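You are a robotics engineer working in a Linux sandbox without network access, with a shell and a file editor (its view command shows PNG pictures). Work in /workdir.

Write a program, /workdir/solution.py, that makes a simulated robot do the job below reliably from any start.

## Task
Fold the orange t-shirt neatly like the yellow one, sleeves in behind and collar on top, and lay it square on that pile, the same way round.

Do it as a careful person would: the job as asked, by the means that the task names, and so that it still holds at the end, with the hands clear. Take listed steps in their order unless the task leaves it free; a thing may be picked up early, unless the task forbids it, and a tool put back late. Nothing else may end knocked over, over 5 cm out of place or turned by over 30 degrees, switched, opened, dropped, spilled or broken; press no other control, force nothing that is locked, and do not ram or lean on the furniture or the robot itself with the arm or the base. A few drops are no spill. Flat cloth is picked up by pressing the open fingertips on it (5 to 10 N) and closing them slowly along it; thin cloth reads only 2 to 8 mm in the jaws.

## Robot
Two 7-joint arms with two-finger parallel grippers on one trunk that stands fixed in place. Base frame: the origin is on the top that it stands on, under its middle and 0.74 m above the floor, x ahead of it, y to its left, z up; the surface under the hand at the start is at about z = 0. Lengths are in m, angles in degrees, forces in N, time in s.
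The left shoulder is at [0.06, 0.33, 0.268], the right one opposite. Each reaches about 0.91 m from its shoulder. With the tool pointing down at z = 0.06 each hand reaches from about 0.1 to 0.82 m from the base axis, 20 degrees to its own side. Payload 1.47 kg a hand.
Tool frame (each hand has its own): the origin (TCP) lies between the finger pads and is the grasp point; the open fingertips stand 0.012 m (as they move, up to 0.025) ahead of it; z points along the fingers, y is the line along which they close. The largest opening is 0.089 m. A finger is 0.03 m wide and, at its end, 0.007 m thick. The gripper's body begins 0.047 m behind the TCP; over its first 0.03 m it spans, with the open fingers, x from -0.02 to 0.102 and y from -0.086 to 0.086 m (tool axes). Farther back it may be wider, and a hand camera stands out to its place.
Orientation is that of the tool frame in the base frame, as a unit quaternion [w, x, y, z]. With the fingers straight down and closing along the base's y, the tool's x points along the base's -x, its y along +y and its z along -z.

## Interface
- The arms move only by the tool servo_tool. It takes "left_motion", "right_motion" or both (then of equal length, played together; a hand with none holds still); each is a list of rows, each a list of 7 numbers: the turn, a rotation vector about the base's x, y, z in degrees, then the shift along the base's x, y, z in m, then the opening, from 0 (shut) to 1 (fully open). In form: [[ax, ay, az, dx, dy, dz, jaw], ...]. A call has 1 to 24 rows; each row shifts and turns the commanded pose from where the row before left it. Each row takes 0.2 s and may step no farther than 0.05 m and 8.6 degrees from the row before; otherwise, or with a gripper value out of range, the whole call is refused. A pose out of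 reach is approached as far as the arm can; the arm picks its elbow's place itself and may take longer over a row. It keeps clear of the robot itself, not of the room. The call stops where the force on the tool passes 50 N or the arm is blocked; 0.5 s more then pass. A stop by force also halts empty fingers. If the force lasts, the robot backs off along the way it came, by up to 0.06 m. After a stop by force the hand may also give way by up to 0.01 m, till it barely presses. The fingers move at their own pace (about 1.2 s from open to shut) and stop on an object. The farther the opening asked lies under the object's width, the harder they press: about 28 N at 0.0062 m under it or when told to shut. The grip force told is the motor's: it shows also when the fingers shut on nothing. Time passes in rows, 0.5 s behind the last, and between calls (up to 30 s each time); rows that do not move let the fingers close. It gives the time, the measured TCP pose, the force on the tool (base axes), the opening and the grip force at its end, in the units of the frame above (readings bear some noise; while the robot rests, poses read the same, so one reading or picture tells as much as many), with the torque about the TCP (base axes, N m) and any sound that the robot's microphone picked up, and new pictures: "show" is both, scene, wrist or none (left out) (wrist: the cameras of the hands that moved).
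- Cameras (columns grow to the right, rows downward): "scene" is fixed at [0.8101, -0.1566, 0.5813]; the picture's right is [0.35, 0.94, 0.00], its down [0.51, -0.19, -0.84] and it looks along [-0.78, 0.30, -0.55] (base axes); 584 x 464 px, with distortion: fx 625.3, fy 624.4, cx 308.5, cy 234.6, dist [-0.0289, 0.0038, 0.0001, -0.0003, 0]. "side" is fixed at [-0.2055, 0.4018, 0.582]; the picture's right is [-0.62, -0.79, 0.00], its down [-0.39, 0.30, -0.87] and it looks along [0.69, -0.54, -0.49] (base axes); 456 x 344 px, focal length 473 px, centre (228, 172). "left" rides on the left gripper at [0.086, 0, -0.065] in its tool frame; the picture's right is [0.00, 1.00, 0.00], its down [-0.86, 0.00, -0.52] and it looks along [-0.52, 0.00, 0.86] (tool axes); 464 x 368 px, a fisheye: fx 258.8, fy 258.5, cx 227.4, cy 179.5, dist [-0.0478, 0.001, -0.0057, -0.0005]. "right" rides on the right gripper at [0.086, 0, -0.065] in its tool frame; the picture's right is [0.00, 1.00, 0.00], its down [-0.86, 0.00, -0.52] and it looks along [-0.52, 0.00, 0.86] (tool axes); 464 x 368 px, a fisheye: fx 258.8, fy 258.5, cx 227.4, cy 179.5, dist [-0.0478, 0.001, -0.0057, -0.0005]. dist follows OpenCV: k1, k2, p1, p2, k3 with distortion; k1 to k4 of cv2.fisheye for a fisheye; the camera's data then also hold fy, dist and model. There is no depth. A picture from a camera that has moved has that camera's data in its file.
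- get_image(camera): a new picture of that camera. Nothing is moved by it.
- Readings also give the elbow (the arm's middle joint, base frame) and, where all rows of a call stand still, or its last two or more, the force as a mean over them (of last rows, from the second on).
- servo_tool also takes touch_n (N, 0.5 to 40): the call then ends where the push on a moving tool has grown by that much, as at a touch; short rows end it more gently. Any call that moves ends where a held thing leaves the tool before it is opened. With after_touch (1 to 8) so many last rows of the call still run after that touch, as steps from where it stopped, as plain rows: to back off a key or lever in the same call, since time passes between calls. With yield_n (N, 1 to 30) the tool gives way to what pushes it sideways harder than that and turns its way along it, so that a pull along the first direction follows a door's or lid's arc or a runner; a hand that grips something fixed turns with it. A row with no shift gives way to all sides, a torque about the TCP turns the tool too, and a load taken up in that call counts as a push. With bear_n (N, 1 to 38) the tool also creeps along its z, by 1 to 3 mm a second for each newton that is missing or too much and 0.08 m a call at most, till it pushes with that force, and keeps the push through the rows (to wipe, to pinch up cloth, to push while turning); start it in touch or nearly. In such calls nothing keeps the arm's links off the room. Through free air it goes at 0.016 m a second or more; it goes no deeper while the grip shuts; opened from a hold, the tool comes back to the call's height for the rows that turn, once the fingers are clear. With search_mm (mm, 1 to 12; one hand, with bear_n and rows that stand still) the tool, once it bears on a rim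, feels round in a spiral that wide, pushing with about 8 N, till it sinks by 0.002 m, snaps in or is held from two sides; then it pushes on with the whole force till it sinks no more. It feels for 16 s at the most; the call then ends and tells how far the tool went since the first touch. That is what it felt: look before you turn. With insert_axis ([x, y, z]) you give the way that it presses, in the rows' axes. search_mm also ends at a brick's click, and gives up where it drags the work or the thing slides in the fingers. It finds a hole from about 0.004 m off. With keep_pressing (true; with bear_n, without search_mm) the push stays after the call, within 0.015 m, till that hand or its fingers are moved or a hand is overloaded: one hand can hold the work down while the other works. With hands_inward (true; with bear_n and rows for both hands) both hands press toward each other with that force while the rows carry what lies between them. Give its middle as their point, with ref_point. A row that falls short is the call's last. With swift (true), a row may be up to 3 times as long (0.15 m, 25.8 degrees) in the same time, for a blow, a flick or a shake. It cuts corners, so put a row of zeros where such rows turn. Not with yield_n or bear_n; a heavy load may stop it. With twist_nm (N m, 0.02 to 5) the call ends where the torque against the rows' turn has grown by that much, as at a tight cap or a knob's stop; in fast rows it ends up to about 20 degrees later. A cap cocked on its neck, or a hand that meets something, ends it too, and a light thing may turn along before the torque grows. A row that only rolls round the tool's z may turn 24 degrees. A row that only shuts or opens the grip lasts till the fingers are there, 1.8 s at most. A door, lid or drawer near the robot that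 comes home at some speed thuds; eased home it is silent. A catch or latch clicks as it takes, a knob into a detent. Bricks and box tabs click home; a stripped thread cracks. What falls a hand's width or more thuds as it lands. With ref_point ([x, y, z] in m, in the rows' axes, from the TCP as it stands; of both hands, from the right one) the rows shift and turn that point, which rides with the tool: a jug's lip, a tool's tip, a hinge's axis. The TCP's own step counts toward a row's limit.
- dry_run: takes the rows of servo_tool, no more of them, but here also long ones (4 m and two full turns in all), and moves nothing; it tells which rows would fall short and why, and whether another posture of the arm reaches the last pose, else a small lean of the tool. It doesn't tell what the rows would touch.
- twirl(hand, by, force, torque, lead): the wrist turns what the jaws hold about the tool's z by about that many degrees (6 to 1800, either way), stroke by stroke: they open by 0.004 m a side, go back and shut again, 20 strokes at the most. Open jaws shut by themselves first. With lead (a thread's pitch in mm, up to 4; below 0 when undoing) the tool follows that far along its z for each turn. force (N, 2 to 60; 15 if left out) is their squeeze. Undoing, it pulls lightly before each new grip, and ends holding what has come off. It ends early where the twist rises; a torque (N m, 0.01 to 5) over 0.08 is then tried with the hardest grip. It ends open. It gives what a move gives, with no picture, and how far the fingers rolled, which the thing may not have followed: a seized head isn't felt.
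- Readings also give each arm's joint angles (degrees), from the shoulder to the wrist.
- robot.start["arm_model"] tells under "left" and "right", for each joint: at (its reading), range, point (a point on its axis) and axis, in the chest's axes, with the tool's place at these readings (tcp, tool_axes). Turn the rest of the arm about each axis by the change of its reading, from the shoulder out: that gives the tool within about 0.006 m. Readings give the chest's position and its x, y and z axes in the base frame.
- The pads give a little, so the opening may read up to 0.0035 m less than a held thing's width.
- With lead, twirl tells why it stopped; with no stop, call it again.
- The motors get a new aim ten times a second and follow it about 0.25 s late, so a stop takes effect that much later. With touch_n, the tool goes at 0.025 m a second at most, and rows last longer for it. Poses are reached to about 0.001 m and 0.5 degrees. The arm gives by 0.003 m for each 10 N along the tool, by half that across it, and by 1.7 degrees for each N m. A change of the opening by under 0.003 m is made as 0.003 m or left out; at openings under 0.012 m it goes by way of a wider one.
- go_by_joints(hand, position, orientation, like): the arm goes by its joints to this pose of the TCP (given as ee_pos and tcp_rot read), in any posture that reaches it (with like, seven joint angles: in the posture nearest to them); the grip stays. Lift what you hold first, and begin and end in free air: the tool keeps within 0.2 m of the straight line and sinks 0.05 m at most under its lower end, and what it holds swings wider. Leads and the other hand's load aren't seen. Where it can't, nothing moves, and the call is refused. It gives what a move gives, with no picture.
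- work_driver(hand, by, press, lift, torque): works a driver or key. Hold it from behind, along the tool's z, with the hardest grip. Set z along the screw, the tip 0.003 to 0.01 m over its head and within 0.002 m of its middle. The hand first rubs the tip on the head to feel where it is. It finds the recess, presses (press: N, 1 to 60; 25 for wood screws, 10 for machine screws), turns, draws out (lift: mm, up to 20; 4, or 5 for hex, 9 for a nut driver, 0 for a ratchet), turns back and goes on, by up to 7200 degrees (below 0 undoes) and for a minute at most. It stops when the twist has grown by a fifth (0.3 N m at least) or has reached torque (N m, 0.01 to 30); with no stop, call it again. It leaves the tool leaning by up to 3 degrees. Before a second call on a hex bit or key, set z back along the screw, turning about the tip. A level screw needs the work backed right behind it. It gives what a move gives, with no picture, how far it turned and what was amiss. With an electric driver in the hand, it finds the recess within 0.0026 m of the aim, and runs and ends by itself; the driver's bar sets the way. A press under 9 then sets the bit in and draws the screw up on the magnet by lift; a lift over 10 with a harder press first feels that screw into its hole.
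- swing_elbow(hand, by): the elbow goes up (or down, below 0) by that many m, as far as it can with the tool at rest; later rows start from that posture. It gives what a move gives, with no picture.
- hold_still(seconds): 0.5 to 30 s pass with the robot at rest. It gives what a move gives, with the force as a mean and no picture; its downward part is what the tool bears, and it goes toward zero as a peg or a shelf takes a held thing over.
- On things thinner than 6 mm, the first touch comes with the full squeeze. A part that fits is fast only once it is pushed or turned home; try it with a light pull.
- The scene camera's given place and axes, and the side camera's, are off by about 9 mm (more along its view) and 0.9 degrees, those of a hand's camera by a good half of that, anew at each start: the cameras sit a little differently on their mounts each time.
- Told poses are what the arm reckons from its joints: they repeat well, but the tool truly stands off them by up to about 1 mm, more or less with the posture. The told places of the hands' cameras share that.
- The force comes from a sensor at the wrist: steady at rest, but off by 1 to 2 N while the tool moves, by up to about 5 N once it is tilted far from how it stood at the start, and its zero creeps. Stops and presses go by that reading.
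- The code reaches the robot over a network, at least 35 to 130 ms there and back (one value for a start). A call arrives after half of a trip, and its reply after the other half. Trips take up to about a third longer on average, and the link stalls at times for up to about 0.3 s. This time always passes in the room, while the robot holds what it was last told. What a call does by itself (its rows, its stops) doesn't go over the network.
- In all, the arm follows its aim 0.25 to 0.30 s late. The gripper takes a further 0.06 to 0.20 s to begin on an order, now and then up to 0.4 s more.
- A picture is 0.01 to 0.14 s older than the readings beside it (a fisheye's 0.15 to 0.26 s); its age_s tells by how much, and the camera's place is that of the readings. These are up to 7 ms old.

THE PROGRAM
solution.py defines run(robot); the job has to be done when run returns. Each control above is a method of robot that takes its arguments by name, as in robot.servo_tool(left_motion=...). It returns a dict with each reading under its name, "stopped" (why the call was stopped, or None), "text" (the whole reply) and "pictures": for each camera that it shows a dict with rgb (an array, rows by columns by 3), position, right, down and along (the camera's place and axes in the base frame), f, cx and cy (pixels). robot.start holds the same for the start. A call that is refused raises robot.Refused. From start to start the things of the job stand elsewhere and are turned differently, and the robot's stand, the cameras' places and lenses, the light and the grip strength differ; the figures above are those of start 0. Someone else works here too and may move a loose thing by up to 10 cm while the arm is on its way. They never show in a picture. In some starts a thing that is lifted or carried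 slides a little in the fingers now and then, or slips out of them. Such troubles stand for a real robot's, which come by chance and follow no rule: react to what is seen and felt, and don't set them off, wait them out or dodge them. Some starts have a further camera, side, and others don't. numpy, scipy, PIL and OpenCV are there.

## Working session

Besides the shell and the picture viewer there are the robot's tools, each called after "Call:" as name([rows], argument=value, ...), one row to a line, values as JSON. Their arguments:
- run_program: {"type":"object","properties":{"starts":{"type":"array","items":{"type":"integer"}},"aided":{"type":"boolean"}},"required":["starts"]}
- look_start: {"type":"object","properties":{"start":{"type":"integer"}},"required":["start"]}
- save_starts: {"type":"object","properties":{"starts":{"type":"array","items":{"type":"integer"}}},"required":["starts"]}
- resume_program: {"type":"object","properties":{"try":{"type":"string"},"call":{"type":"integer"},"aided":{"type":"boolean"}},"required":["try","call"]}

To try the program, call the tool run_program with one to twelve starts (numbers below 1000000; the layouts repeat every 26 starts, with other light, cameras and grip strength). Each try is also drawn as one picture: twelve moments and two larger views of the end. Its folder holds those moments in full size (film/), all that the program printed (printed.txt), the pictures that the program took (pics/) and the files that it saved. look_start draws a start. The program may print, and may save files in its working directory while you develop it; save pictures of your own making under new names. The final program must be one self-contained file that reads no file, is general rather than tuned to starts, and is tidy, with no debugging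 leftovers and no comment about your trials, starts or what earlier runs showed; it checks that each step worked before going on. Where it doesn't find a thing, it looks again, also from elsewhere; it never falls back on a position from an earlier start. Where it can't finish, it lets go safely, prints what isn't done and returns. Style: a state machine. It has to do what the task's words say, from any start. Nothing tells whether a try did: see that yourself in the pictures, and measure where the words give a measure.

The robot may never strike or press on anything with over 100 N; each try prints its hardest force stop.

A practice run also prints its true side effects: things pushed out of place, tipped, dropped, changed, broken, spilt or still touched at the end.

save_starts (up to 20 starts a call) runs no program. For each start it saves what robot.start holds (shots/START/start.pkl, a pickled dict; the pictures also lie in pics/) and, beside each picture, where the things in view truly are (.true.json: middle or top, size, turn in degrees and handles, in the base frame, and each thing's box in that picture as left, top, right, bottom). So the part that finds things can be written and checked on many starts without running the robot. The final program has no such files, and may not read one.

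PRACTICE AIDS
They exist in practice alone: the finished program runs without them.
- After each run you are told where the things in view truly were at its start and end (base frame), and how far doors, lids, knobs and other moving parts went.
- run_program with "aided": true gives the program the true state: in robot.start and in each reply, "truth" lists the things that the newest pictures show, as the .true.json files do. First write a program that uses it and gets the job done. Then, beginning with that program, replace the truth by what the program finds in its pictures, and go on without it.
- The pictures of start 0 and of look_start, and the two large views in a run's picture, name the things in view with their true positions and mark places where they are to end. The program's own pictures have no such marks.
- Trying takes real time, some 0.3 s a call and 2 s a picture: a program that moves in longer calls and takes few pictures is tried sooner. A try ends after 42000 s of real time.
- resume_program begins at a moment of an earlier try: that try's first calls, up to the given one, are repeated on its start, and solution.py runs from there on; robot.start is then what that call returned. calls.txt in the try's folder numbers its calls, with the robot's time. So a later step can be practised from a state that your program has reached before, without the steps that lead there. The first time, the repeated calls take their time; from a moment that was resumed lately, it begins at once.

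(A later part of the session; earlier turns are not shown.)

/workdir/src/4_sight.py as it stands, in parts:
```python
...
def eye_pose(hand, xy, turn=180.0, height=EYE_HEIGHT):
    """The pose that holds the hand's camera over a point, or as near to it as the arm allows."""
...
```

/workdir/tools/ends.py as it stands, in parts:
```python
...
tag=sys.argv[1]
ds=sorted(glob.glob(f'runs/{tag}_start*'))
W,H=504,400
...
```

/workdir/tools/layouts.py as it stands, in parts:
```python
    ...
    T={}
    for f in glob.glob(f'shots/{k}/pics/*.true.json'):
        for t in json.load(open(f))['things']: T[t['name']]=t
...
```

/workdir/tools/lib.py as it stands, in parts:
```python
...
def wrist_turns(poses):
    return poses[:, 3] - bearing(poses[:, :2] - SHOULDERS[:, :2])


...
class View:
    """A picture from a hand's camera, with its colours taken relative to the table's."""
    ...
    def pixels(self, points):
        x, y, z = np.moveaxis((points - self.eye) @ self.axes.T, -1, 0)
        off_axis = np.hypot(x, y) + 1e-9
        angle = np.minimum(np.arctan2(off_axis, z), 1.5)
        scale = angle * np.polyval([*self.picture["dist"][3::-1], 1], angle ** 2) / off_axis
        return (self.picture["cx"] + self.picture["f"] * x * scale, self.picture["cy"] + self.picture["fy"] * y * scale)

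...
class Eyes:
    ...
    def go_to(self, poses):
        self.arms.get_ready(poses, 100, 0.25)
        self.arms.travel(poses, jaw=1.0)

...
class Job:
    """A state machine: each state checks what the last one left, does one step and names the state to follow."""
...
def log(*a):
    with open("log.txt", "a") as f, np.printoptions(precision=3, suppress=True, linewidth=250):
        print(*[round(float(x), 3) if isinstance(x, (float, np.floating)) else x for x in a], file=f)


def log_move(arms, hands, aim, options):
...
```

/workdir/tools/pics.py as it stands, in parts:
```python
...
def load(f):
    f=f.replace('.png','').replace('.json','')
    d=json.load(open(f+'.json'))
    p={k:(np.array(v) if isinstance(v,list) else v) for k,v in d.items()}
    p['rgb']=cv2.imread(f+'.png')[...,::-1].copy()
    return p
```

View /workdir/view/a.png

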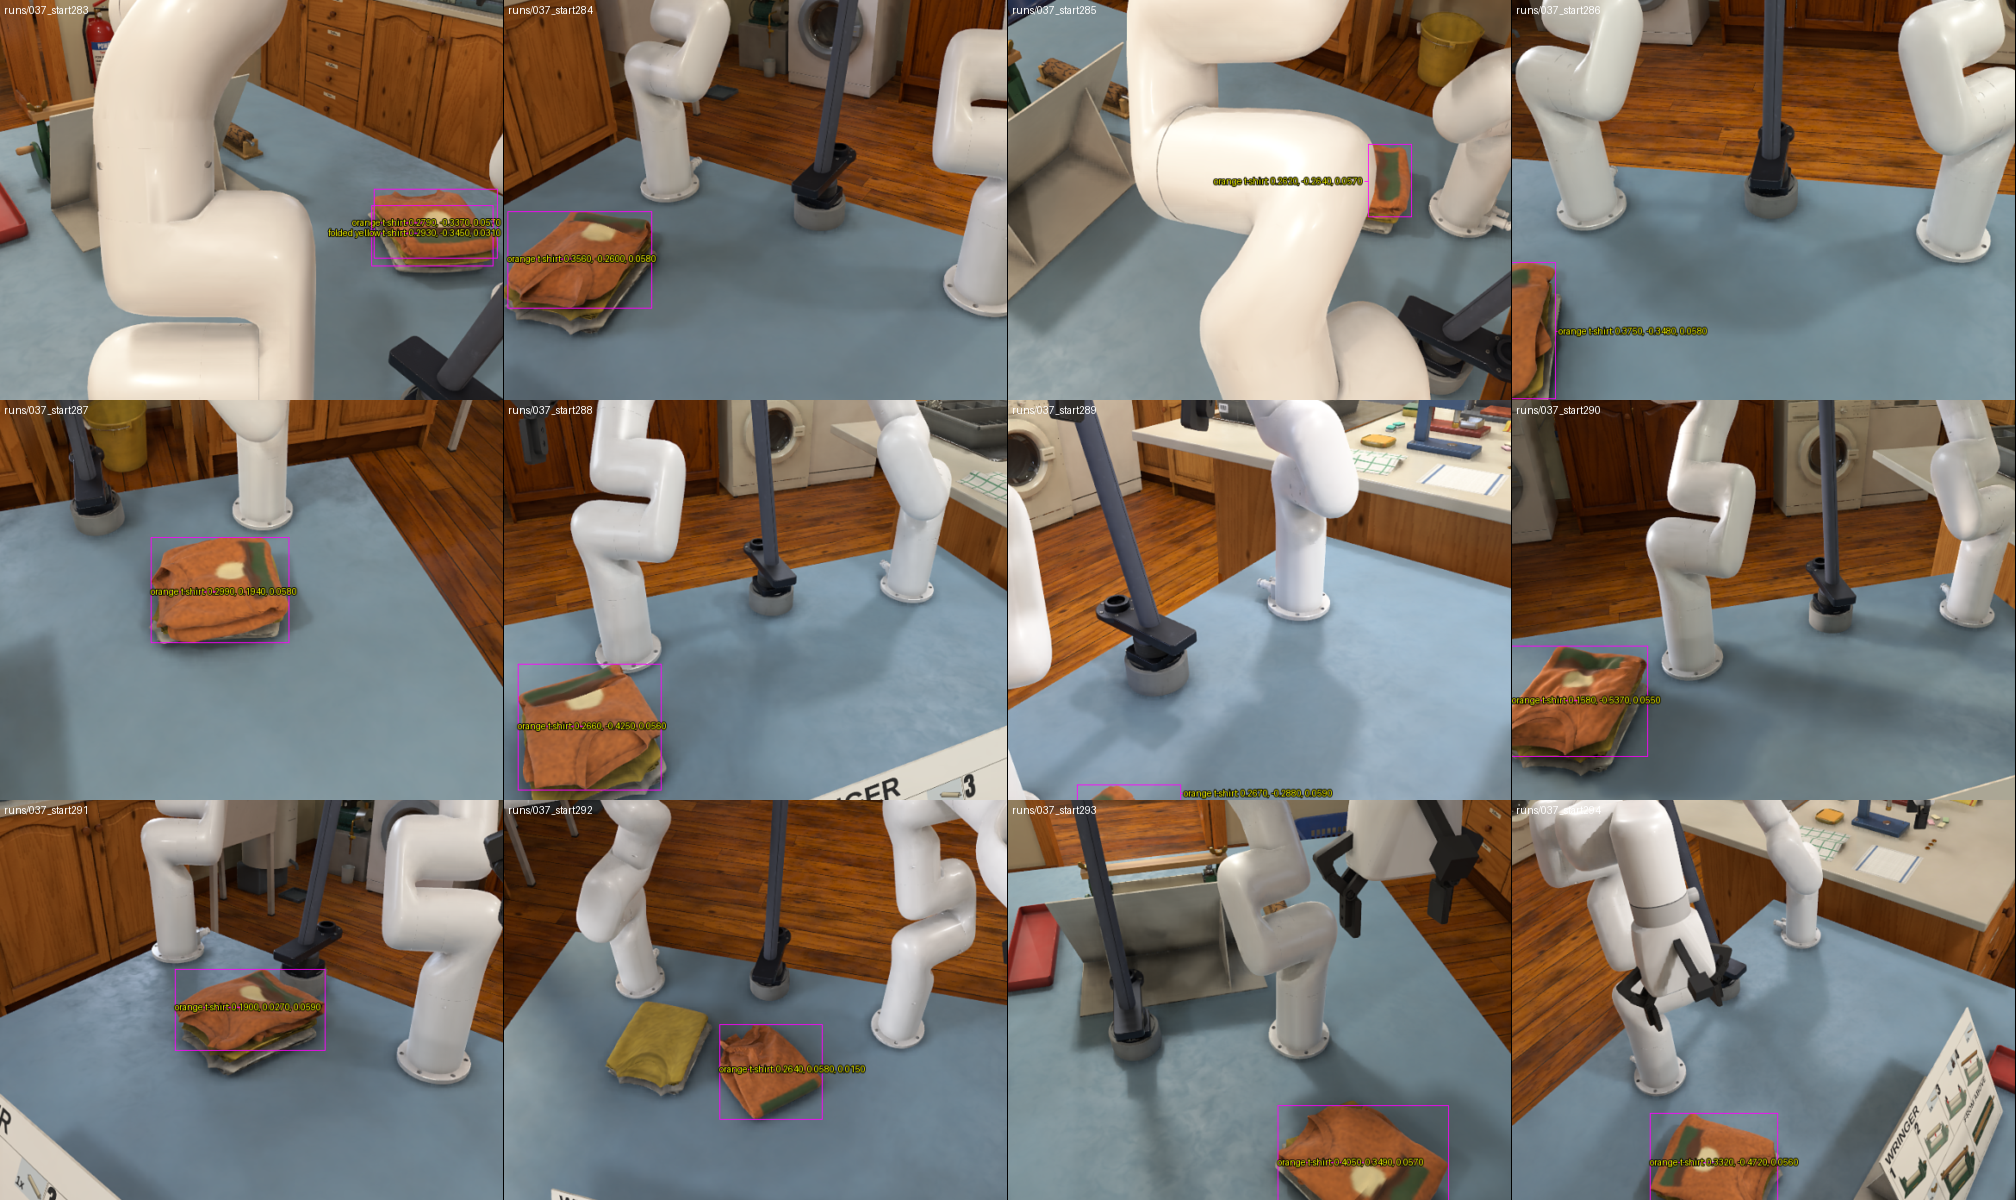

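```bash
cd /workdir && cat src/0_dev.py | head -70; sed -n 1,75p src/4_sight.py; cat tools/build.py; ls shots | head -3; cat shots/$(ls shots | head -1)/pics/*scene.true.json | head -60
```

```text
def log(*a):
    with open("log.txt", "a") as f, np.printoptions(precision=3, suppress=True, linewidth=250):
        print(*[round(float(x), 3) if isinstance(x, (float, np.floating)) else x for x in a], file=f)


def log_move(arms, hands, aim, options):
    r = arms.reading
    log("  mv t=%.0f" % r["time_s"], r["stopped"] or "", *options, *[
        "| %s %s f%s w%.1f e%s j%s%s" % (HANDS[h][0], np.r_[arms.poses[h, :3] * 1000, arms.poses[h, 3:]].round().astype(int).tolist(),
                               np.round(r[HANDS[h] + "_contact_force"]).astype(int).tolist(), arms.widths[h] * 1000,
                               (arms.elbows[h] * 100).round().astype(int).tolist(), np.round(r[HANDS[h] + "_joint angles"]).astype(int).tolist(),
                               " SHORT %.0f" % (1000 * norm(aim[h, :3] - arms.poses[h, :3])) if norm(aim[h, :3] - arms.poses[h, :3]) > 0.01 else "")
        for h in hands])


def rgb_above(view, grid, z):
    c, r = view.pixels(np.dstack([grid.xy, np.full(grid.xy.shape[:2], z)]))
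    return cv2.remap(np.ascontiguousarray(view.picture["rgb"][..., ::-1]), c.astype(np.float32), r.astype(np.float32), cv2.INTER_CUBIC)


def room_image(room):
    im = np.full((*room.tall.shape, 3), 225, np.uint8)
    im[room.floor < 0] = 170
    im[room.tall < 0] = (110, 60, 60)
    im[room.low < 0] = (200, 255, 255)
    im[room.pile] = (0, 220, 220)
    im[room.shirt] = (0, 120, 255)
    return im


def stash(name, shape, **more):
    import pickle
    pickle.dump(dict(picture=shape.view.picture, axes=shape.view.axes, z=shape.z, low=shape.grid.low, mask=np.packbits(shape.mask), size=shape.mask.shape, **more), open("s%02d_%s.pkl" % (keep.__defaults__[0][0], name), "wb"))


def keep(name, im, n=[0]):
    n[0] += 1
    cv2.imwrite("k%02d_%s.png" % (n[0], name), im)
    log("  pic", n[0], name)


def shape_image(shape, fit=None, marks=(), box=None):
    g = shape.grid
    im = rgb_above(shape.view, g, shape.z)
    P = lambda p: (int(round((p[1] - g.low[1]) / g.cell)), int(round((p[0] - g.low[0]) / g.cell)))
    for p in shape.rim[::5]:
        im[P(p)[::-1]] = (255, 255, 255)
    if fit is not None:
        for p, m in zip(on_table(fit.frame, *(PATTERN.points * fit.scale).T), shape.matches(fit.frame, 0.012, fit.scale)[0]):
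            cv2.circle(im, P(p), 1, (0, 255, 0) if m > 0.5 else (255, 0, 0), -1)
    if box is not None:
        c = on_table(box.frame, np.array([1, 1, -1, -1]) * box.width / 2, np.array([0, 1, 1, 0]) * box.length)
        for p in c:
            cv2.drawMarker(im, P(p), (255, 0, 0), cv2.MARKER_CROSS, 7)
        cv2.circle(im, P(on_table(box.frame, 0, box.length + 0.02)), 2, (0, 0, 255), -1)
    for p in marks:
        cv2.circle(im, P(p), 3, (255, 0, 255), 1)
    c = P(shape.middle); r = 150
    im = cv2.copyMakeBorder(im, r, r, r, r, 0)[c[1]:c[1] + 2 * r, c[0]:c[0] + 2 * r].copy()
    if fit is not None:
        cv2.putText(im, "%.2f c%.2f s%.0f,%.0f" % (fit.score, fit.cover, fit.sleeves[0] * 1e4, fit.sleeves[1] * 1e4), (3, im.shape[0] - 6), 0, 0.7, (255, 255, 255), 2)
    return im


# ---------------------------------------------------------------------------------------- seeing

EYE_HEIGHT = 0.58
EYE_PITCH = 17.0  # at this lean the part of the picture that the fingers leave free looks straight down
EYE_PLACE = np.array([0.086, 0.0, -0.065])
FINGER_OUTLINE = np.array([[0.2, 0.11], [0.56, 0.11], [0.9, 0.6], [0.9, 0.9], [0.0, 0.9], [0.0, 0.55], [0.22, 0.55]])


def eye_pose(hand, xy, turn=180.0, height=EYE_HEIGHT):
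    """The pose that holds the hand's camera over a point, or as near to it as the arm allows."""
    out = xy - SHOULDERS[hand, :2]
    yaw = bearing(out) + turn
    pose = np.array([0, 0, 0, yaw, *(-EYE_PITCH * heading(yaw))])
    eye = SHOULDERS[hand, :2] + unit(out) * np.clip(norm(out), 0.36, 0.64)
    place = np.r_[eye, height] - attitude(pose).apply(EYE_PLACE)[0]
    return stance(hand, place[:2], place[2], yaw, pose[4:])[0]


class View:
    """A picture from a hand's camera, with its colours taken relative to the table's."""

    def __init__(self, picture, trim=(0.0, 0.0)):
        self.picture = picture
        self.eye = np.array(picture["position"], float)
        self.axes = self.trimmed_axes(trim)

        rgb = np.log(cv2.GaussianBlur(picture["rgb"].astype(np.float32), (0, 0), 0.7) + 8)
        rows, columns = np.indices(rgb.shape[:2])
        radius = np.hypot(columns - picture["cx"], rows - picture["cy"]) / picture["f"]
        clear = (radius < 0.95).astype(np.uint8)
        for side in (1, -1):
            corners = FINGER_OUTLINE * [side, 1] * picture["f"] + [picture["cx"], picture["cy"]]
            cv2.fillPoly(clear, [corners.astype(np.int32)], 0)
        colour = rgb[..., :2] - rgb[..., 1:]
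        warmth = colour.sum(-1)
        low, high = np.percentile(warmth[(clear > 0) & (radius < 0.7)], (8, 30))
        table = np.median(colour[(clear > 0) & (warmth >= low) & (warmth <= high)], 0)
        self.layers = np.dstack([colour - table, clear]).astype(np.float32)

    def trimmed_axes(self, trim):
        told = np.array([self.picture[name] for name in ("right", "down", "along")], float)
        return Rotation.from_rotvec([*trim, 0], degrees=True).as_matrix() @ told

    def pixels(self, points):
        x, y, z = np.moveaxis((points - self.eye) @ self.axes.T, -1, 0)
        off_axis = np.hypot(x, y) + 1e-9
        angle = np.minimum(np.arctan2(off_axis, z), 1.5)
        scale = angle * np.polyval([*self.picture["dist"][3::-1], 1], angle ** 2) / off_axis
        return (self.picture["cx"] + self.picture["f"] * x * scale, self.picture["cy"] + self.picture["fy"] * y * scale)

    def from_above(self, grid, z):
        """What the picture shows of the cells of a level plane."""
        columns, rows = self.pixels(np.dstack([grid.xy, np.full(grid.xy.shape[:2], z)]))
        return Colours(cv2.remap(self.layers, columns.astype(np.float32), rows.astype(np.float32), cv2.INTER_LINEAR))


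class Colours:
    """Masks from the logarithms of red over green and of green over blue, which are 0 on the table."""

    def __init__(self, layers):
        self.layers = layers
        red, green, clear = np.moveaxis(layers, -1, 0)
        self.warmth = warmth = red + green
        self.seen = clear > 0.99
        self.table = self.seen & (abs(warmth) < 0.2) & (abs(red) < 0.17) & (abs(green) < 0.12)
        self.orange = self.seen & (warmth > 0.85) & (red > 0.4 * warmth) & (red < 0.68 * warmth)
        self.yellow = self.seen & (warmth > 0.62) & (red > 0.17 * warmth) & (red < 0.35 * warmth)
        self.green = self.seen & (green > 0.25) & (red < 0.3 * green - 0.02)
        self.warm = self.seen & (warmth > 0.58) & (red > 0.36 * warmth)

    def completed(self, other):
        return Colours(np.where(self.seen[..., None], self.layers, other.layers))

import glob,sys,re
final='final' in sys.argv
extra=[a for a in sys.argv[1:] if a.endswith('.py')]
parts=sorted(glob.glob('/workdir/src/[1-9]*.py'))
txt=''.join(open(p).read() for p in parts)
if final:
    txt=''.join(l for l in txt.splitlines(True) if '#DEV' not in l)
else:
    txt+=open('/workdir/src/0_dev.py').read()+''.join(open(e).read() for e in extra)
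open('/workdir/'+('solution.py' if 'lib' not in sys.argv else 'tools/lib.py'),'w').write(txt)
compile(txt,'solution','exec')
0
1
10
{"time_s": 0.0, "things": [{"name": "orange t-shirt", "centre": [0.342, 0.033, 0.026], "corners": [[0.226, 0.018, 0.005], [0.319, -0.065, 0.031], [0.47, -0.008, 0.007], [0.327, 0.146, 0.008]], "top_z": 0.073, "own_corners": [[0.361, 0.034, 0.001], [0.306, 0.072, 0.001], [0.271, 0.095, 0.005], [0.433, -0.006, 0.001]], "lies_open": 0.24, "neck": [0.293, 0.137, 0.001], "box": [221, 326, 389, 481]}, {"name": "folded yellow t-shirt", "centre": [0.396, -0.349, 0.031], "size": [0.189, 0.229, 0.021], "yaw": -71.0, "tilt": 0, "foot_top_z": [0.021, 0.042], "box": [-2, 425, 37, 480]}, {"name": "folded white t-shirt", "centre": [0.405, -0.339, 0.01], "size": [0.189, 0.229, 0.021], "yaw": -74.0, "tilt": 0, "foot_top_z": [-0.002, 0.022], "box": [8, 436, 43, 480]}, {"name": "wringer leaflet", "centre": [0.751, 0.01, 0.133], "size": [0.42, 0.193, 0.265], "yaw": 90.0, "tilt": 0, "foot_top_z": [0.0, 0.265]}]}
```

```bash
cd /workdir && grep -v dry_run runs/037_start292/calls.txt | awk '$2>490' | head -70 | tr '\n' ';'; ls runs/037_start292/pics | tail -8
```

```text
410 491.1 s servo_tool;411 491.2 s get_image;413 494.4 s servo_tool;414 498.7 s go_by_joints;417 504.9 s servo_tool;418 509.3 s servo_tool;419 511.9 s servo_tool;420 518.7 s servo_tool;421 524.8 s servo_tool;422 527.2 s servo_tool;423 529.7 s servo_tool;425 535.3 s servo_tool;426 537.9 s servo_tool;427 542.0 s go_by_joints;433 544.2 s servo_tool;435 546.0 s servo_tool;441 548.0 s servo_tool;443 549.2 s servo_tool;449 551.1 s servo_tool;451 552.5 s servo_tool;457 554.8 s servo_tool;459 558.4 s servo_tool;467 560.3 s servo_tool;469 562.2 s servo_tool;475 565.9 s servo_tool;479 568.9 s servo_tool;481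 570.0 s servo_tool;483 573.0 s servo_tool;489 574.9 s servo_tool;491 577.8 s servo_tool;497 579.7 s servo_tool;500 581.7 s servo_tool;506 584.8 s servo_tool;508 586.5 s servo_tool;514 589.0 s servo_tool;517 590.9 s servo_tool;523 593.1 s servo_tool;526 595.4 s servo_tool;533 597.6 s servo_tool;535 599.1 s servo_tool;541 600.9 s servo_tool;543 603.4 s servo_tool;549 605.3 s servo_tool;551 606.6 s servo_tool;557 608.7 s servo_tool;559 610.2 s servo_tool;565 612.7 s servo_tool;567 614.0 s servo_tool;573 616.0 s servo_tool;575 617.7 s servo_tool;581 619.2 s servo_tool;583 621.3 s servo_tool;589 624.0 s servo_tool;591 625.9 s servo_tool;597 628.7 s servo_tool;599 630.0 s servo_tool;605 633.3 s servo_tool;607 634.8 s servo_tool;613 637.1 s servo_tool;615 638.2 s servo_tool;621 641.0 s servo_tool;623 642.5 s servo_tool;630 645.0 s servo_tool;632 647.2 s servo_tool;638 650.6 s servo_tool;640 651.9 s servo_tool;646 654.0 s servo_tool;648 656.1 s servo_tool;655 658.0 s servo_tool;657 659.7 s servo_tool;189_right.json
189_right.png
211_right.json
211_right.png
384_right.json
384_right.png
450_right.json
450_right.png
```

```bash
cd /workdir && python tools/build.py lib && cat > tools/top.py <<'EOF'
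import sys,glob,json,cv2,numpy as np
sys.path.insert(0,'tools')
import lib,pics
tag=sys.argv[1]
ims=[]
for d in sorted(glob.glob(f'runs/{tag}_start*')):
    n=int(d.split('start')[1]); L=n%26
    t=None
    for s in glob.glob('shots/*'):
        if int(s.split('/')[1])%26==L:
            for f in glob.glob(s+'/pics/*.true.json'):
                for th in json.load(open(f))['things']:
                    if 'yellow' in th['name']: t=th
    f=sorted(glob.glob(d+'/pics/*.json'),key=lambda f:int(f.split('/')[-1].split('_')[0]))[-1]
    v=lib.View(pics.load(f))
    c=np.array(t['centre'][:2]); a=np.radians(t['yaw'])
    ex=np.array([np.cos(a),np.sin(a)]); ey=np.array([-np.sin(a),np.cos(a)])
    R=200; k=0.0008
    u,w=np.meshgrid((np.arange(2*R)-R)*k,-(np.arange(2*R)-R)*k)
    P=c+u[...,None]*ex+w[...,None]*ey
    cc,rr=v.pixels(np.dstack([P,np.full(u.shape,0.052)]))
    im=cv2.remap(np.ascontiguousarray(v.picture['rgb'][...,::-1]),cc.astype(np.float32),rr.astype(np.float32),cv2.INTER_CUBIC)
    hw,hl=t['size'][0]/2/k,t['size'][1]/2/k
    cv2.rectangle(im,(int(R-hw),int(R-hl)),(int(R+hw),int(R+hl)),(255,255,255),1)
    m=0.025/k
    cv2.rectangle(im,(int(R-hw-m),int(R-hl-m)),(int(R+hw+m),int(R+hl+m)),(255,0,0),1)
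    cv2.putText(im,f'{n} {f.split("/")[-1]} t={v.picture.get("time_s")}',(4,14),0,0.45,(255,255,255),1)
    print(n,t['centre'],t['yaw'],f,[k for k in v.picture if k!='rgb'] if not ims else '')
    ims.append(im)
while len(ims)%4: ims.append(ims[0]*0)
cv2.imwrite('view/a.png',np.vstack([np.hstack(ims[i:i+4]) for i in range(0,len(ims),4)]))
EOF
python tools/top.py 037; md5sum solution.py; tail -3 runs/037_start291/calls.txt; ls runs/037_start291/pics | tr '\n' ' '
```

```text
283 [0.293, -0.345, 0.031] -120.0 runs/037_start283/pics/257_left.json ['position', 'right', 'down', 'along', 'f', 'cx', 'cy', 'fy', 'dist', 'model', 'age_s']
284 [0.376, -0.259, 0.031] -76.0 runs/037_start284/pics/273_right.json 
285 [0.279, -0.258, 0.031] -71.0 runs/037_start285/pics/257_left.json 
286 [0.396, -0.349, 0.031] -71.0 runs/037_start286/pics/275_right.json 
287 [0.289, 0.188, 0.031] 171.0 runs/037_start287/pics/672_right.json 
288 [0.285, -0.428, 0.031] -85.0 runs/037_start288/pics/300_right.json 
289 [0.29, -0.279, 0.031] -80.0 runs/037_start289/pics/286_left.json 
290 [0.183, -0.533, 0.031] -120.0 runs/037_start290/pics/1134_right.json 
291 [0.203, 0.021, 0.031] -101.0 runs/037_start291/pics/1212_right.json 
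292 [0.257, -0.198, 0.031] -93.0 runs/037_start292/pics/450_right.json 
293 [0.384, 0.343, 0.031] 123.0 runs/037_start293/pics/523_left.json 
294 [0.354, -0.469, 0.031] -77.0 runs/037_start294/pics/287_right.json 
60b8e47e7c1a64050dc8de5ebd9c3358  solution.py
1145 2029.0 s dry_run
1146 2031.6 s servo_tool
1147 2031.7 s get_image
000_left.json 000_left.png 000_right.json 000_right.png 000_scene.json 000_scene.png 000_side.json 000_side.png 012_left.json 012_left.png 013_right.json 013_right.png 016_left.json 016_left.png 017_right.json 017_right.png 021_left.json 021_left.png 024_left.json 024_left.png 028_left.json 028_left.png 031_right.json 031_right.png 035_right.json 035_right.png 038_right.json 038_right.png 042_left.json 042_left.png 043_right.json 043_right.png 046_left.json 046_left.png 047_right.json 047_right.png 060_left.json 060_left.png 061_right.json 061_right.png 064_left.json 064_left.png 065_right.json 065_right.png 069_right.json 069_right.png 073_left.json 073_left.png 101_left.json 101_left.png 1023_left.json 1023_left.png 1024_right.json 1024_right.png 1027_left.json 1027_left.png 1028_right.json 1028_right.png 102_right.json 102_right.png 1031_right.json 1031_right.png 1034_right.json 1034_right.png 1059_left.json 1059_left.png 105_left.json 105_left.png 1060_right.json 1060_right.png 1063_left.json 1063_left.png 1064_right.json 1064_right.png 1067_right.json 1067_right.png 106_right.json 106_right.png 1070_left.json 1070_left.png 1093_left.json 1093_left.png 1094_right.json 1094_right.png 1097_left.json 1097_left.png 1098_right.json 1098_right.png 109_right.json 109_right.png 1101_right.json 1101_right.png 1104_left.json 1104_left.png 1107_left.json 1107_left.png 1126_left.json 1126_left.png 113_right.json 113_right.png 1144_left.json 1144_left.png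 1158_left.json 1158_left.png 1179_left.json 1179_left.png 1180_right.json 1180_right.png 1183_left.json 1183_left.png 1184_right.json 1184_right.png 1187_right.json 1187_right.png 1190_left.json 1190_left.png 1212_right.json 1212_right.png 136_left.json 136_left.png 137_right.json 137_right.png 140_left.json 140_left.png 141_right.json 141_right.png 145_right.json 145_right.png 148_left.json 148_left.png 171_left.json 171_left.png 172_right.json 172_right.png 175_left.json 175_left.png 176_right.json 176_right.png 179_right.json 179_right.png 184_right.json 184_right.png 203_right.json 203_right.png 218_right.json 218_right.png 237_left.json 237_left.png 238_right.json 238_right.png 241_left.json 241_left.png 242_right.json 242_right.png 245_right.json 245_right.png 248_right.json 248_right.png 271_right.json 271_right.png 275_left.json 275_left.png 276_right.json 276_right.png 279_left.json 279_left.png 280_right.json 280_right.png 283_right.json 283_right.png 309_left.json 309_left.png 310_right.json 310_right.png 313_left.json 313_left.png 314_right.json 314_right.png 317_right.json 317_right.png 320_right.json 320_right.png 347_left.json 347_left.png 348_right.json 348_right.png 351_left.json 351_left.png 352_right.json 352_right.png 355_right.json 355_right.png 358_left.json 358_left.png 386_left.json 386_left.png 387_right.json 387_right.png 390_left.json 390_left.png 391_right.json 391_right.png 394_right.json 394_right.png 399_left.json 399_left.png 421_left.json 421_left.png 422_right.json 422_right.png 426_left.json 426_left.png 427_right.json 427_right.png 430_right.json 430_right.png 433_left.json 433_left.png 436_left.json 436_left.png 457_left.json 457_left.png 476_left.json 476_left.png 487_left.json 487_left.png 504_left.json 504_left.png 505_right.json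 505_right.png 508_left.json 508_left.png 509_right.json 509_right.png 512_right.json 512_right.png 516_right.json 516_right.png 539_right.json 539_right.png 542_left.json 542_left.png 543_right.json 543_right.png 546_left.json 546_left.png 547_right.json 547_right.png 550_right.json 550_right.png 581_left.json 581_left.png 582_right.json 582_right.png 585_left.json 585_left.png 586_right.json 586_right.png 589_right.json 589_right.png 592_right.json 592_right.png 638_left.json 638_left.png 639_right.json 639_right.png 642_left.json 642_left.png 643_right.json 643_right.png 646_right.json 646_right.png 649_left.json 649_left.png 671_left.json 671_left.png 672_right.json 672_right.png 675_left.json 675_left.png 676_right.json 676_right.png 679_right.json 679_right.png 682_right.json 682_right.png 703_left.json 703_left.png 704_right.json 704_right.png 708_left.json 708_left.png 709_right.json 709_right.png 712_left.json 712_left.png 715_right.json 715_right.png 796_left.json 796_left.png 797_right.json 797_right.png 800_left.json 800_left.png 801_right.json 801_right.png 804_right.json 804_right.png 807_right.json 807_right.png 810_left.json 810_left.png 835_left.json 835_left.png 836_right.json 836_right.png 839_left.json 839_left.png 840_right.json 840_right.png 843_right.json 843_right.png 846_left.json 846_left.png 849_right.json 849_right.png 852_left.json 852_left.png 868_right.json 868_right.png 885_right.json 885_right.png 952_left.json 952_left.png 953_right.json 953_right.png 956_left.json 956_left.png 957_right.json 957_right.png 960_right.json 960_right.png 963_right.json 963_right.png 986_right.json 986_right.png 989_left.json 989_left.png 990_right.json 990_right.png 993_left.json 993_left.png 994_right.json 994_right.png 997_right.json 997_right.png 
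```

View /workdir/view/a.png

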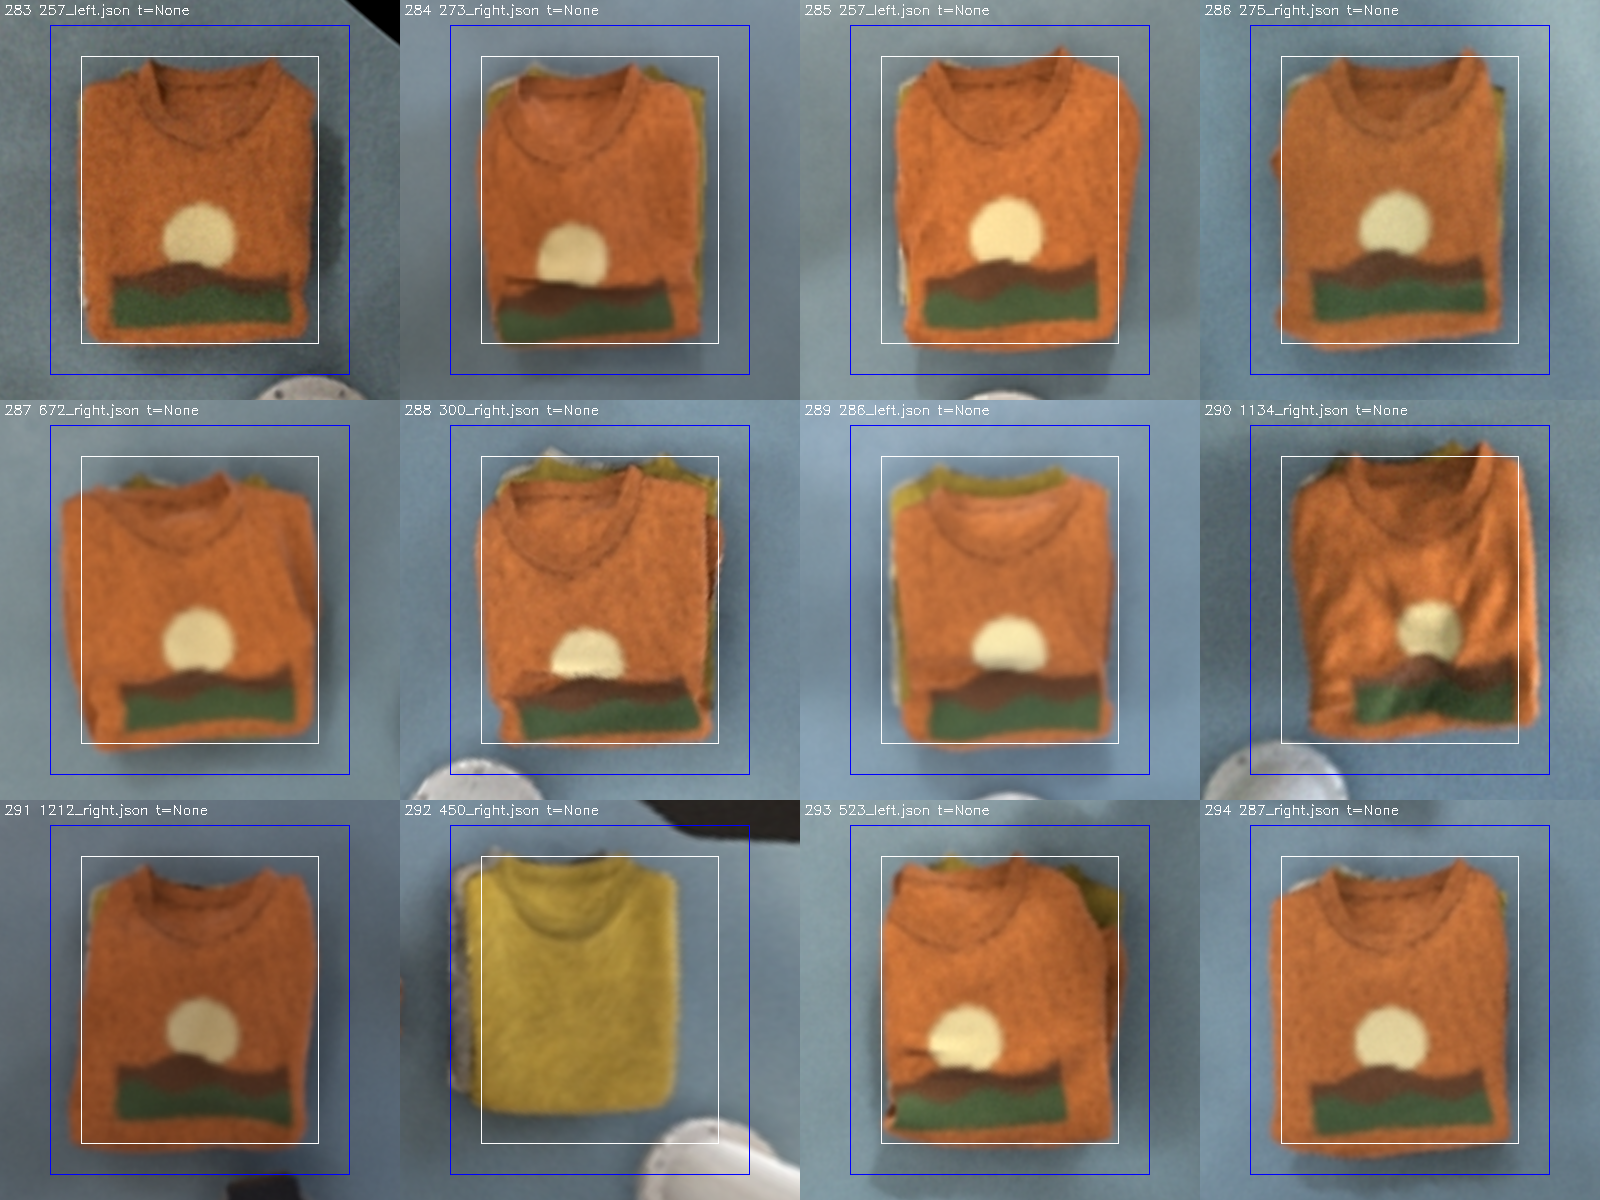

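```bash
cd /workdir && cat > old/x38.py <<'EOF'


def run(robot):
    job = Job(robot)
    arms = job.arms
    log({k: [(j["at"], j["range"]) for j in v["joints"]] if "joints" in v else v for k, v in robot.start.get("arm_model", {}).items() if isinstance(v, dict)})
    log_move(arms, [0, 1], arms.poses, [])
    poses = np.array([eye_pose(hand, np.array([0.36, side * 0.16])) for hand, side in enumerate((1, -1))])
    log("aim", poses, wrist_turns(poses), wrist_turns(arms.poses))
    try:
        job.eyes.go_to(poses)
    except Setback as s:
        log("SETBACK", s)
    log_move(arms, [0, 1], arms.poses, [])
EOF
python tools/build.py old/x38.py
```

```text
(no output)
```

Call:
resume_program(try="037_start292", call=426)

```text
start 292: the program ran to its end; ended at 562 s after 44 calls; force stops 0; side effects: none; picture: runs/038_start292/film.png
truly, at the start (base frame, m): orange t-shirt middle [0.37, 0.028, 0.026], its own corners (two of the hem, then the upper outer ends) [[0.387, 0.02, 0.001], [0.358, 0.08, 0.001], [0.34, 0.118, 0.005], [0.429, -0.051, 0.001]], the middle of its top edge [0.38, 0.143, 0.001], 24% lying open; folded yellow t-shirt middle [0.257, -0.198, 0.031], turned -93.0 degrees; folded white t-shirt middle [0.267, -0.197, 0.01], turned -95.0 degrees; wringer leaflet middle [0.751, 0.06, 0.133], turned 90.0 degrees
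truly, at the end (base frame, m): orange t-shirt middle [0.264, 0.058, 0.015], its own corners (two of the hem, then the upper outer ends) [[0.201, -0.025, 0.004], [0.182, -0.044, 0.005], [0.225, 0.087, 0.014], [0.277, 0.063, 0.04]], the middle of its top edge [0.201, -0.015, 0.001], 25% lying open
```

```bash
cd /workdir; cut -c1-700 runs/038_start292/log.txt; sed -n 1,150p src/2_model.py
```

```text
{'left': {'at': [69.07, -41.33, -42.3, 132.68, -26.68, 81.38, -140.93], 'range': [[-175.0, 175.0], [-116.0, 118.0], [-175.0, 175.0], [-3.0, 181.0], [-175.0, 175.0], [-95.0, 178.0], [-175.0, 175.0]], 'point': [[0.06, 0.33, 0.0], [0.06, 0.33, 0.0], [-0.0091, 0.5107, 0.2201], [0.0343, 0.4961, 0.2457], [0.3273, 0.3033, 0.2628], [0.3273, 0.3033, 0.2628], [0.3863, 0.2554, 0.1658]], 'axis': [[0.0, 0.0, -1.0], [0.934, 0.3572, 0.0], [0.2359, -0.6168, -0.7509], [0.5103, 0.7362, -0.4445], [-0.7679, 0.6228, 0.15], [0.6298, 0.7767, -0.0007], [0.0005, 0.0004, 1.0]], 'slides': [False, False, False, False, False, False, False], 'tcp': [0.3862, 0.2554, 0.016], 'tool_axes': [[-1.0, -0.0006, 0.0005], [-0.0006,
  mv t=538  | l [306, 502, 400, 256, 0, 0] f[0, 0, 0] w31.2 e[6, 40, 56] j[47, -13, -67, 93, 168, -92, -124] | r [305, -502, 399, 239, 0, 0] f[0, 0, 0] w31.2 e[-2, -58, 41] j[-114, 70, 142, 112, -44, 124, -36]
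aim [[  0.318   0.184   0.493 150.461  10.676  -6.05 ]
 [  0.318  -0.184   0.493 209.539  10.676   6.05 ]] [180. 180.] [221.102 274.297]
  mv t=539  swift | l [306, 502, 401, 256, 0, 0] f[-1, 0, 0] w31.2 e[6, 40, 56] j[47, -13, -67, 93, 168, -92, -124] | r [307, -502, 400, 239, 0, 0] f[0, 0, 0] w31.2 e[-2, -58, 41] j[-114, 70, 142, 112, -44, 124, -36]
  mv t=543  joints | r [306, -502, 400, 145, 0, 0] f[0, 0, 0] w31.2 e[-3, -26, 54] j[-35, -32, 0, 118, 0, 94, 0]
dry left hand would fall short: row 4 (row 4: joint 5, 6 at its end (1 is at the shoulder); short by 0.087 m and 27.0 degrees; another posture of the arm reaches the last pose)
dry left hand would fall short: row 5 (row 5: joint 5, 6 at its end (1 is at the shoulder); short by 0.087 m and 27.0 degrees; another posture of the arm reaches the last pose)
dry left hand would fall short: row 7 (row 7: joint 5, 6 at its end (1 is at the shoulder); short by 0.087 m and 27.0 degrees; another posture of the arm reaches the last pose)
dry left hand would fall short: row 5, 6, 7, 8 (row 5: joint 5, 6 at its end (1 is at the shoulder); short by 0.087 m and 27.0 degrees; another posture of the arm reaches the last pose)
part
  mv t=545  | l [305, 490, 404, 234, 6, 10] f[-1, 0, 0] w31.2 e[2, 42, 55] j[43, -25, -45, 102, 153, -89, -127]
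  mv t=546  | r [302, -508, 393, 175, 3, -3] f[0, 0, 0] w31.2 e[-6, -27, 53] j[-28, -36, -5, 123, -4, 90, -27]
dry left hand would fall short: row 4 (row 4: joint 5, 6 at its end (1 is at the shoulder); short by 0.066 m and 16.0 degrees; another posture of the arm reaches the last pose)
dry left hand would fall short: row 5 (row 5: joint 5, 6, 7 at its end (1 is at the shoulder); short by 0.097 m and 19.0 degrees; another posture of the arm reaches the last pose)
dry left hand would fall short: row 4, 5, 6, 7 (row 4: joint 5, 6 at its end (1 is at the shoulder); short by 0.066 m and 16.0 degrees; another posture of the arm reaches the last pose)
dry left hand would fall short: row 6 (row 6: joint 5, 6 at its end (1 is at the shoulder); short by 0.066 m and 16.0 degrees; another posture of the arm reaches the last pose)
part
  mv t=549  | l [311, 515, 384, 262, -2, 9] f[-1, 0, 0] w31.2 e[7, 38, 56] j[41, -11, -59, 97, 162, -88, -116]
  mv t=550  | r [308, -487, 394, 185, 2, -2] f[0, 0, 0] w31.2 e[-6, -28, 54] j[-24, -36, -5, 122, -4, 92, -33]
dry left hand would fall short: row 4, 5 (row 4: joint 5, 6 at its end (1 is at the shoulder); short by 0.025 m and 7.0 degrees; another posture of the arm reaches the last pose)
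dry left hand would fall short: row 5 (row 5: joint 5, 6, 7 at its end (1 is at the shoulder); short by 0.087 m and 17.0 degrees; another posture of the arm reaches the last pose)
dry left hand would fall short: row 6, 7 (row 6: joint 5, 6 at its end (1 is at the shoulder); short by 0.025 m and 7.0 degrees; another posture of the arm reaches the last pose)
dry left hand would fall short: row 4, 5, 6, 7, 8 (row 4: joint 5, 6 at its end (1 is at the shoulder); short by 0.025 m and 7.0 degrees; another posture of the arm reaches the last pose)
part
  mv t=552  | r [296, -499, 422, 199, 9, -14] f[0, 0, 0] w31.2 e[-10, -27, 51] j[-21, -46, -4, 127, -12, 85, -44]
  mv t=553  | l [306, 502, 390, 272, -8, 0] f[-1, 1, 0] w31.2 e[10, 37, 56] j[78, -4, -106, 91, 173, -95, -115]
dry left hand would fall short: row 2, 3, 4, 5, 6 (row 2: joint 5, 6 at its end (1 is at the shoulder); short by 0.057 m and 19.0 degrees; another posture of the arm reaches the last pose)
dry left hand would fall short: row 5, 6, 7, 8, 9 (row 5: joint 5, 6 at its end (1 is at the shoulder); short by 0.057 m and 19.0 degrees; another posture of the arm reaches the last pose)
dry left hand would fall short: row 5, 6, 7, 8, 9 (row 5: joint 5, 6 at its end (1 is at the shoulder); short by 0.057 m and 19.0 degrees; another posture of the arm reaches the last pose)
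dry left hand would fall short: row 7 (row 7: joint 5, 6, 7 at its end (1 is at the shoulder); short by 0.097 m and 19.0 degrees; another posture of the arm reaches the last pose)
part
  mv t=556  | r [314, -516, 400, 163, 10, -3] f[0, 0, 0] w31.2 e[-6, -27, 53] j[-30, -38, -6, 124, -1, 84, -18]
dry left hand would fall short: row 1 (row 1: joint 5, 6 at its end (1 is at the shoulder); short by 0.033 m and 19.0 degrees; another posture of the arm reaches the last pose)
  mv t=558  | l [298, 505, 428, 303, 2, 13] f[-1, 0, 0] w31.2 e[8, 31, 56] j[116, 12, -151, 94, 176, -87, -93]
dry left hand would fall short: row 3, 4, 5, 6 (row 3: joint 1, 3, 5, 6 at its end (1 is at the shoulder); short by 0.013 m and 6.0 degrees; another posture of the arm reaches the last pose)
dry left hand would fall short: row 4, 5, 6, 7, 8 (row 4: joint 3, 5 at its end (1 is at the shoulder); short by 0.007 m and 23.0 degrees; another posture of the arm reaches the last pose)
dry left hand would fall short: row 4, 5, 6, 7 (row 4: joint 1, 3, 5, 6 at its end (1 is at the shoulder); short by 0.013 m and 6.0 degrees; another posture of the arm reaches the last pose)
dry left hand would fall short: row 3, 4, 5, 6, 7, 8, 9, 10 (row 3: joint 1, 3, 5, 6 at its end (1 is at the shoulder); short by 0.013 m and 6.0 degrees; another posture of the arm reaches the last pose)
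part
  mv t=560  | l [307, 502, 416, 276, -4, 17] f[-1, 0, 0] w31.2 e[9, 32, 56] j[119, 8, -145, 94, 167, -89, -111]
  mv t=562  | r [308, -508, 388, 177, 2, 2] f[1, 0, 0] w31.2 e[-5, -29, 54] j[-25, -32, -8, 120, -2, 92, -30]
SETBACK no free way for the hands
  mv t=562  | l [307, 502, 416, 276, -4, 17] f[-1, 0, 0] w31.2 e[9, 32, 56] j[119, 8, -145, 94, 168, -89, -111] | r [308, -508, 388, 177, 2, 2] f[1, 0, 0] w31.2 e[-5, -29, 54] j[-25, -32, -8, 120, -2, 92, -30]


# ----------------------------------------------------------------------------- model of the arms

HANDS = ("left", "right")
SHOULDERS = np.array([[0.06, 0.33, 0.268], [0.06, -0.33, 0.268]])
UPPER_ARM, FOREARM, HAND_LENGTH, WRIST_OFFSET = 0.298, 0.351, 0.247, 0.076
LEAST_REACH, EASY_REACH = 0.13, 0.615  # from the shoulder to the wrist
LEAST_RADIUS = (0.1, 0.135)  # from the column under the shoulder to the fingers, if they lean at it or past it
WRIST_RANGE = ((-5.0, 343.0), (17.0, 365.0))  # of the yaw, counted from the hand's bearing at its shoulder
MOST_TWIST = 30.0
MOST_PITCH = 33.0
MOST_TILT = 82.0  # beyond this the arm swings its elbow down
HAND_BALLS = np.array([  # x, y, z in the tool frame, and radius
    [0, 0, 0.002, 0.023], [0, 0.03, -0.05, 0.03], [0, -0.03, -0.05, 0.03],
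    [0, 0.02, -0.11, 0.04], [0, -0.02, -0.11, 0.04], [-0.042, 0, -0.11, 0.028],
    [0.088, 0, -0.068, 0.025], [0.055, 0, -0.11, 0.02], [0, 0, -0.17, 0.045], [0, 0, -0.24, 0.052]])
ARM_RADII = np.array([0.08, 0.075, 0.085, 0.09, 0.075])  # wrist, forearm twice, elbow, upper arm
RADII = np.r_[HAND_BALLS[:, 3], ARM_RADII]
BARE_RADII = np.r_[HAND_BALLS[:, 3], ARM_RADII - (0.018, 0.012, 0.01, 0, 0)]  # without what the arms keep between them
STRAY_RADII = BARE_RADII + np.r_[np.zeros(len(HAND_BALLS)), 0, 0.01, 0.025, 0.03, 0]  # the arm places its elbow itself
POST = ((0, 0, 0.03, 0.03, 0.06), (-0.01, 0, 0.1, 0.7, 0.035))  # upright rods: x, y, lowest and highest z, radius
COLUMNS = [((x, y, 0.04, 0.2, 0.055), (x, y, 0.28, 0.28, 0.085)) for x, y, _ in SHOULDERS]
# Evenly scattered changes of a pose: a twist, a lean away from the shoulder and a lean sideways.
LEANS = ((np.outer(np.arange(96), (0.8192, 0.671, 0.5497)) + (0.5, 0.25, 0.5)) % 1 - (0.5, 0.25, 0.5)) * (80, 64, 76)
BLOCKED = 100.0


def tool_axes(poses):
    """The tool's x, y and z for rows of poses."""
    lean, toward = np.radians(norm(poses[:, 4:]))[:, None], unit(poses[:, 4:])
    level = np.stack([-heading(poses[:, 3]), heading(poses[:, 3] + 90)], 1)
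    share = (level * toward[:, None]).sum(-1)
    swung = np.dstack([level + (share * (np.cos(lean) - 1))[..., None] * toward[:, None], share * np.sin(lean)])
    return np.concatenate([swung, np.c_[toward * np.sin(lean), -np.cos(lean)][:, None]], 1)


def attitude(poses):
    return Rotation.from_matrix(tool_axes(np.atleast_2d(poses)).transpose(0, 2, 1))


def wrist_yaw(hand, xy, yaw):
    """The same yaw, counted so that it lies in the range of the wrist."""
    return wrap(yaw, bearing(xy - SHOULDERS[hand, :2]) + np.mean(WRIST_RANGE[hand]))


def stance(hand, xy, z, yaw, tilt=0.0, level=0.0):
    """Poses at these places, leant and twisted no more than the arm needs to get there.

    At level 1 the hand leans only about its closing line, so that both fingertips meet the table.
    """
    xy = np.atleast_2d(xy)
    out = xy - SHOULDERS[hand, :2]
    radius, radial, rise = norm(out), unit(out), z - SHOULDERS[hand, 2]
    lever, skew = np.hypot(HAND_LENGTH, WRIST_OFFSET), np.arctan2(WRIST_OFFSET, HAND_LENGTH)
    span = np.hypot(radius, rise)
    stretch = (span ** 2 + lever ** 2 - EASY_REACH ** 2) / (2 * span * lever)
    least = np.degrees(np.arctan2(rise, radius) + np.arcsin(np.clip(stretch, -1, 1)) - skew)
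    most = np.degrees(np.arcsin(np.clip((radius - 0.17) / lever, -1, 1)) - skew)
    tilt = tilt + np.zeros_like(xy)
    given = (tilt * radial).sum(-1)
    more = np.maximum(np.minimum(given, most), least) - given

    low, high = WRIST_RANGE[hand]
    turn = yaw - bearing(out)
    askew = wrap(2 * turn) / 2
    free = np.degrees(np.arccos(np.clip(abs(np.maximum(np.minimum(0, most), least)) / MOST_PITCH, 0, 1)))
    wanted = np.clip(turn - level * (askew - np.clip(askew, -free, free)), low + 12, high - 12)
    yaw = yaw + np.clip(wanted - turn, -MOST_TWIST, MOST_TWIST)

    ahead = heading(yaw)
    share = (ahead * radial).sum(-1)
    pitch = np.clip((tilt * ahead).sum(-1) + more * share / np.maximum(share ** 2, 0.2), -MOST_PITCH, MOST_PITCH)
    level = np.reshape(level, (-1, 1))
    tilt = (1 - level) * (tilt + more[:, None] * radial) + level * pitch[:, None] * ahead
    return np.c_[xy, z + np.zeros(len(xy)), yaw, tilt]


def pair_stance(pairs, turns, level=0.0, tilt=0.0):
    """Poses of both hands for rows of [x, y, z, bearing from the right hand to the left, half their distance].

    The jaws close across the line between the hands; turns gives each hand's yaw from it in half turns.
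    """
    pairs = np.atleast_2d(pairs)
    line = heading(pairs[:, 3])
    apart = np.interp(pairs[:, 4:], (0.075, 0.14), (11, 0))
    dodge = np.interp(pairs[:, 4:], (0.058, 0.09), (13, 0))
    faces_camera = (turns[1] == 1, turns[0] == 0)
    return np.stack([stance(hand, pairs[:, :2] + side * pairs[:, 4:] * line, pairs[:, 2], pairs[:, 3] + 180 * turns[hand],
                            tilt - side * (apart + dodge * faces_camera[hand]) * line, level)
                     for hand, side in enumerate((1, -1))], 1)


def twists(poses):
    """How far the jaws are twisted from closing across the line between the hands."""
    return wrap(2 * (poses[..., 3] - bearing(poses[:, :1, :2] - poses[:, 1:, :2]))) / 2


def distortion(poses):
    return ((twists(poses) / 30) ** 2).sum(-1)


def pair_at(left, right, z):
    return np.stack([*np.moveaxis((left + right) / 2, -1, 0), np.full(left.shape[:-1], z),
                     wrap(bearing(left - right), 90), norm(left - right) / 2], -1)


def arm_balls(hand, poses):
    """Middles of the balls that cover the hand and the arm, and the distance from shoulder to wrist."""
    axes = tool_axes(poses)
    shoulder, along = SHOULDERS[hand], axes[:, 2]
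    flange = poses[:, :3] - HAND_LENGTH * along
    back = unit((shoulder - poses[:, :3]) * [1, 1, 0])
    wrist = flange + WRIST_OFFSET * unit(back - along * (back * along).sum(-1, keepdims=True))
    span, way = norm(wrist - shoulder), unit(wrist - shoulder)
    foot = np.clip((span ** 2 + UPPER_ARM ** 2 - FOREARM ** 2) / (2 * span), -UPPER_ARM, UPPER_ARM)
    elbow = (shoulder + foot[:, None] * way
             + np.sqrt(UPPER_ARM ** 2 - foot ** 2)[:, None] * unit([0, 0, 1] - way * way[:, 2:]))
    arm = np.stack([wrist, (2 * wrist + elbow) / 3, (wrist + 2 * elbow) / 3, elbow, (elbow + shoulder) / 2], 1)
    grip = poses[:, None, :3] + HAND_BALLS[:, :3] @ axes
    return np.concatenate([grip, arm], 1).astype(np.float32), span


def ball_gaps(balls, others):
    squares = (balls ** 2).sum(-1)[..., :, None] + (others ** 2).sum(-1)[..., None, :] - 2 * balls @ np.swapaxes(others, -1, -2)
    return np.sqrt(np.maximum(squares, 0)) - (RADII[:, None] + RADII).astype(np.float32)


def rod_gap(balls, rods):
    """The least gap between rods and the first so many balls of an arm."""
    xs, ys, zs = np.moveaxis(balls, -1, 0)
    gaps = np.min([np.sqrt((xs - x) ** 2 + (ys - y) ** 2 + (zs - np.clip(zs, low, high)) ** 2) - radius
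                   for x, y, low, high, radius in np.array(rods, np.float32)], 0)
    return (gaps - RADII[:balls.shape[-2]]).min(-1)


def tightness(gap, ample, weight=1.0):
    """0 with ample room, the weight where the room ends, BLOCKED and more beyond that."""
    return weight * np.clip(1 - gap / ample, 0, 3) ** 2 + BLOCKED * (gap < 0) * (1 - np.maximum(gap / ample, -2))


def arm_strain(room, hand, poses):
    """How awkward these poses are for one arm, and its balls."""
    balls, span = arm_balls(hand, poses)
    low, high = WRIST_RANGE[hand]
    out = poses[:, :2] - SHOULDERS[hand, :2]
    turn, tilt = poses[:, 3] - bearing(out), norm(poses[:, 4:])
    least_radius = np.interp(abs((poses[:, 4:] * heading(bearing(out) + 90)).sum(-1)), (0, 15), LEAST_RADIUS)
    strain = (tightness(UPPER_ARM + FOREARM - 0.008 - span, 0.03) + tightness(span - LEAST_REACH, 0.05, 3)
              + tightness(norm(out) - least_radius, 0.05, 3) + tightness(np.minimum(turn - low, high - turn), 30, 3)
```

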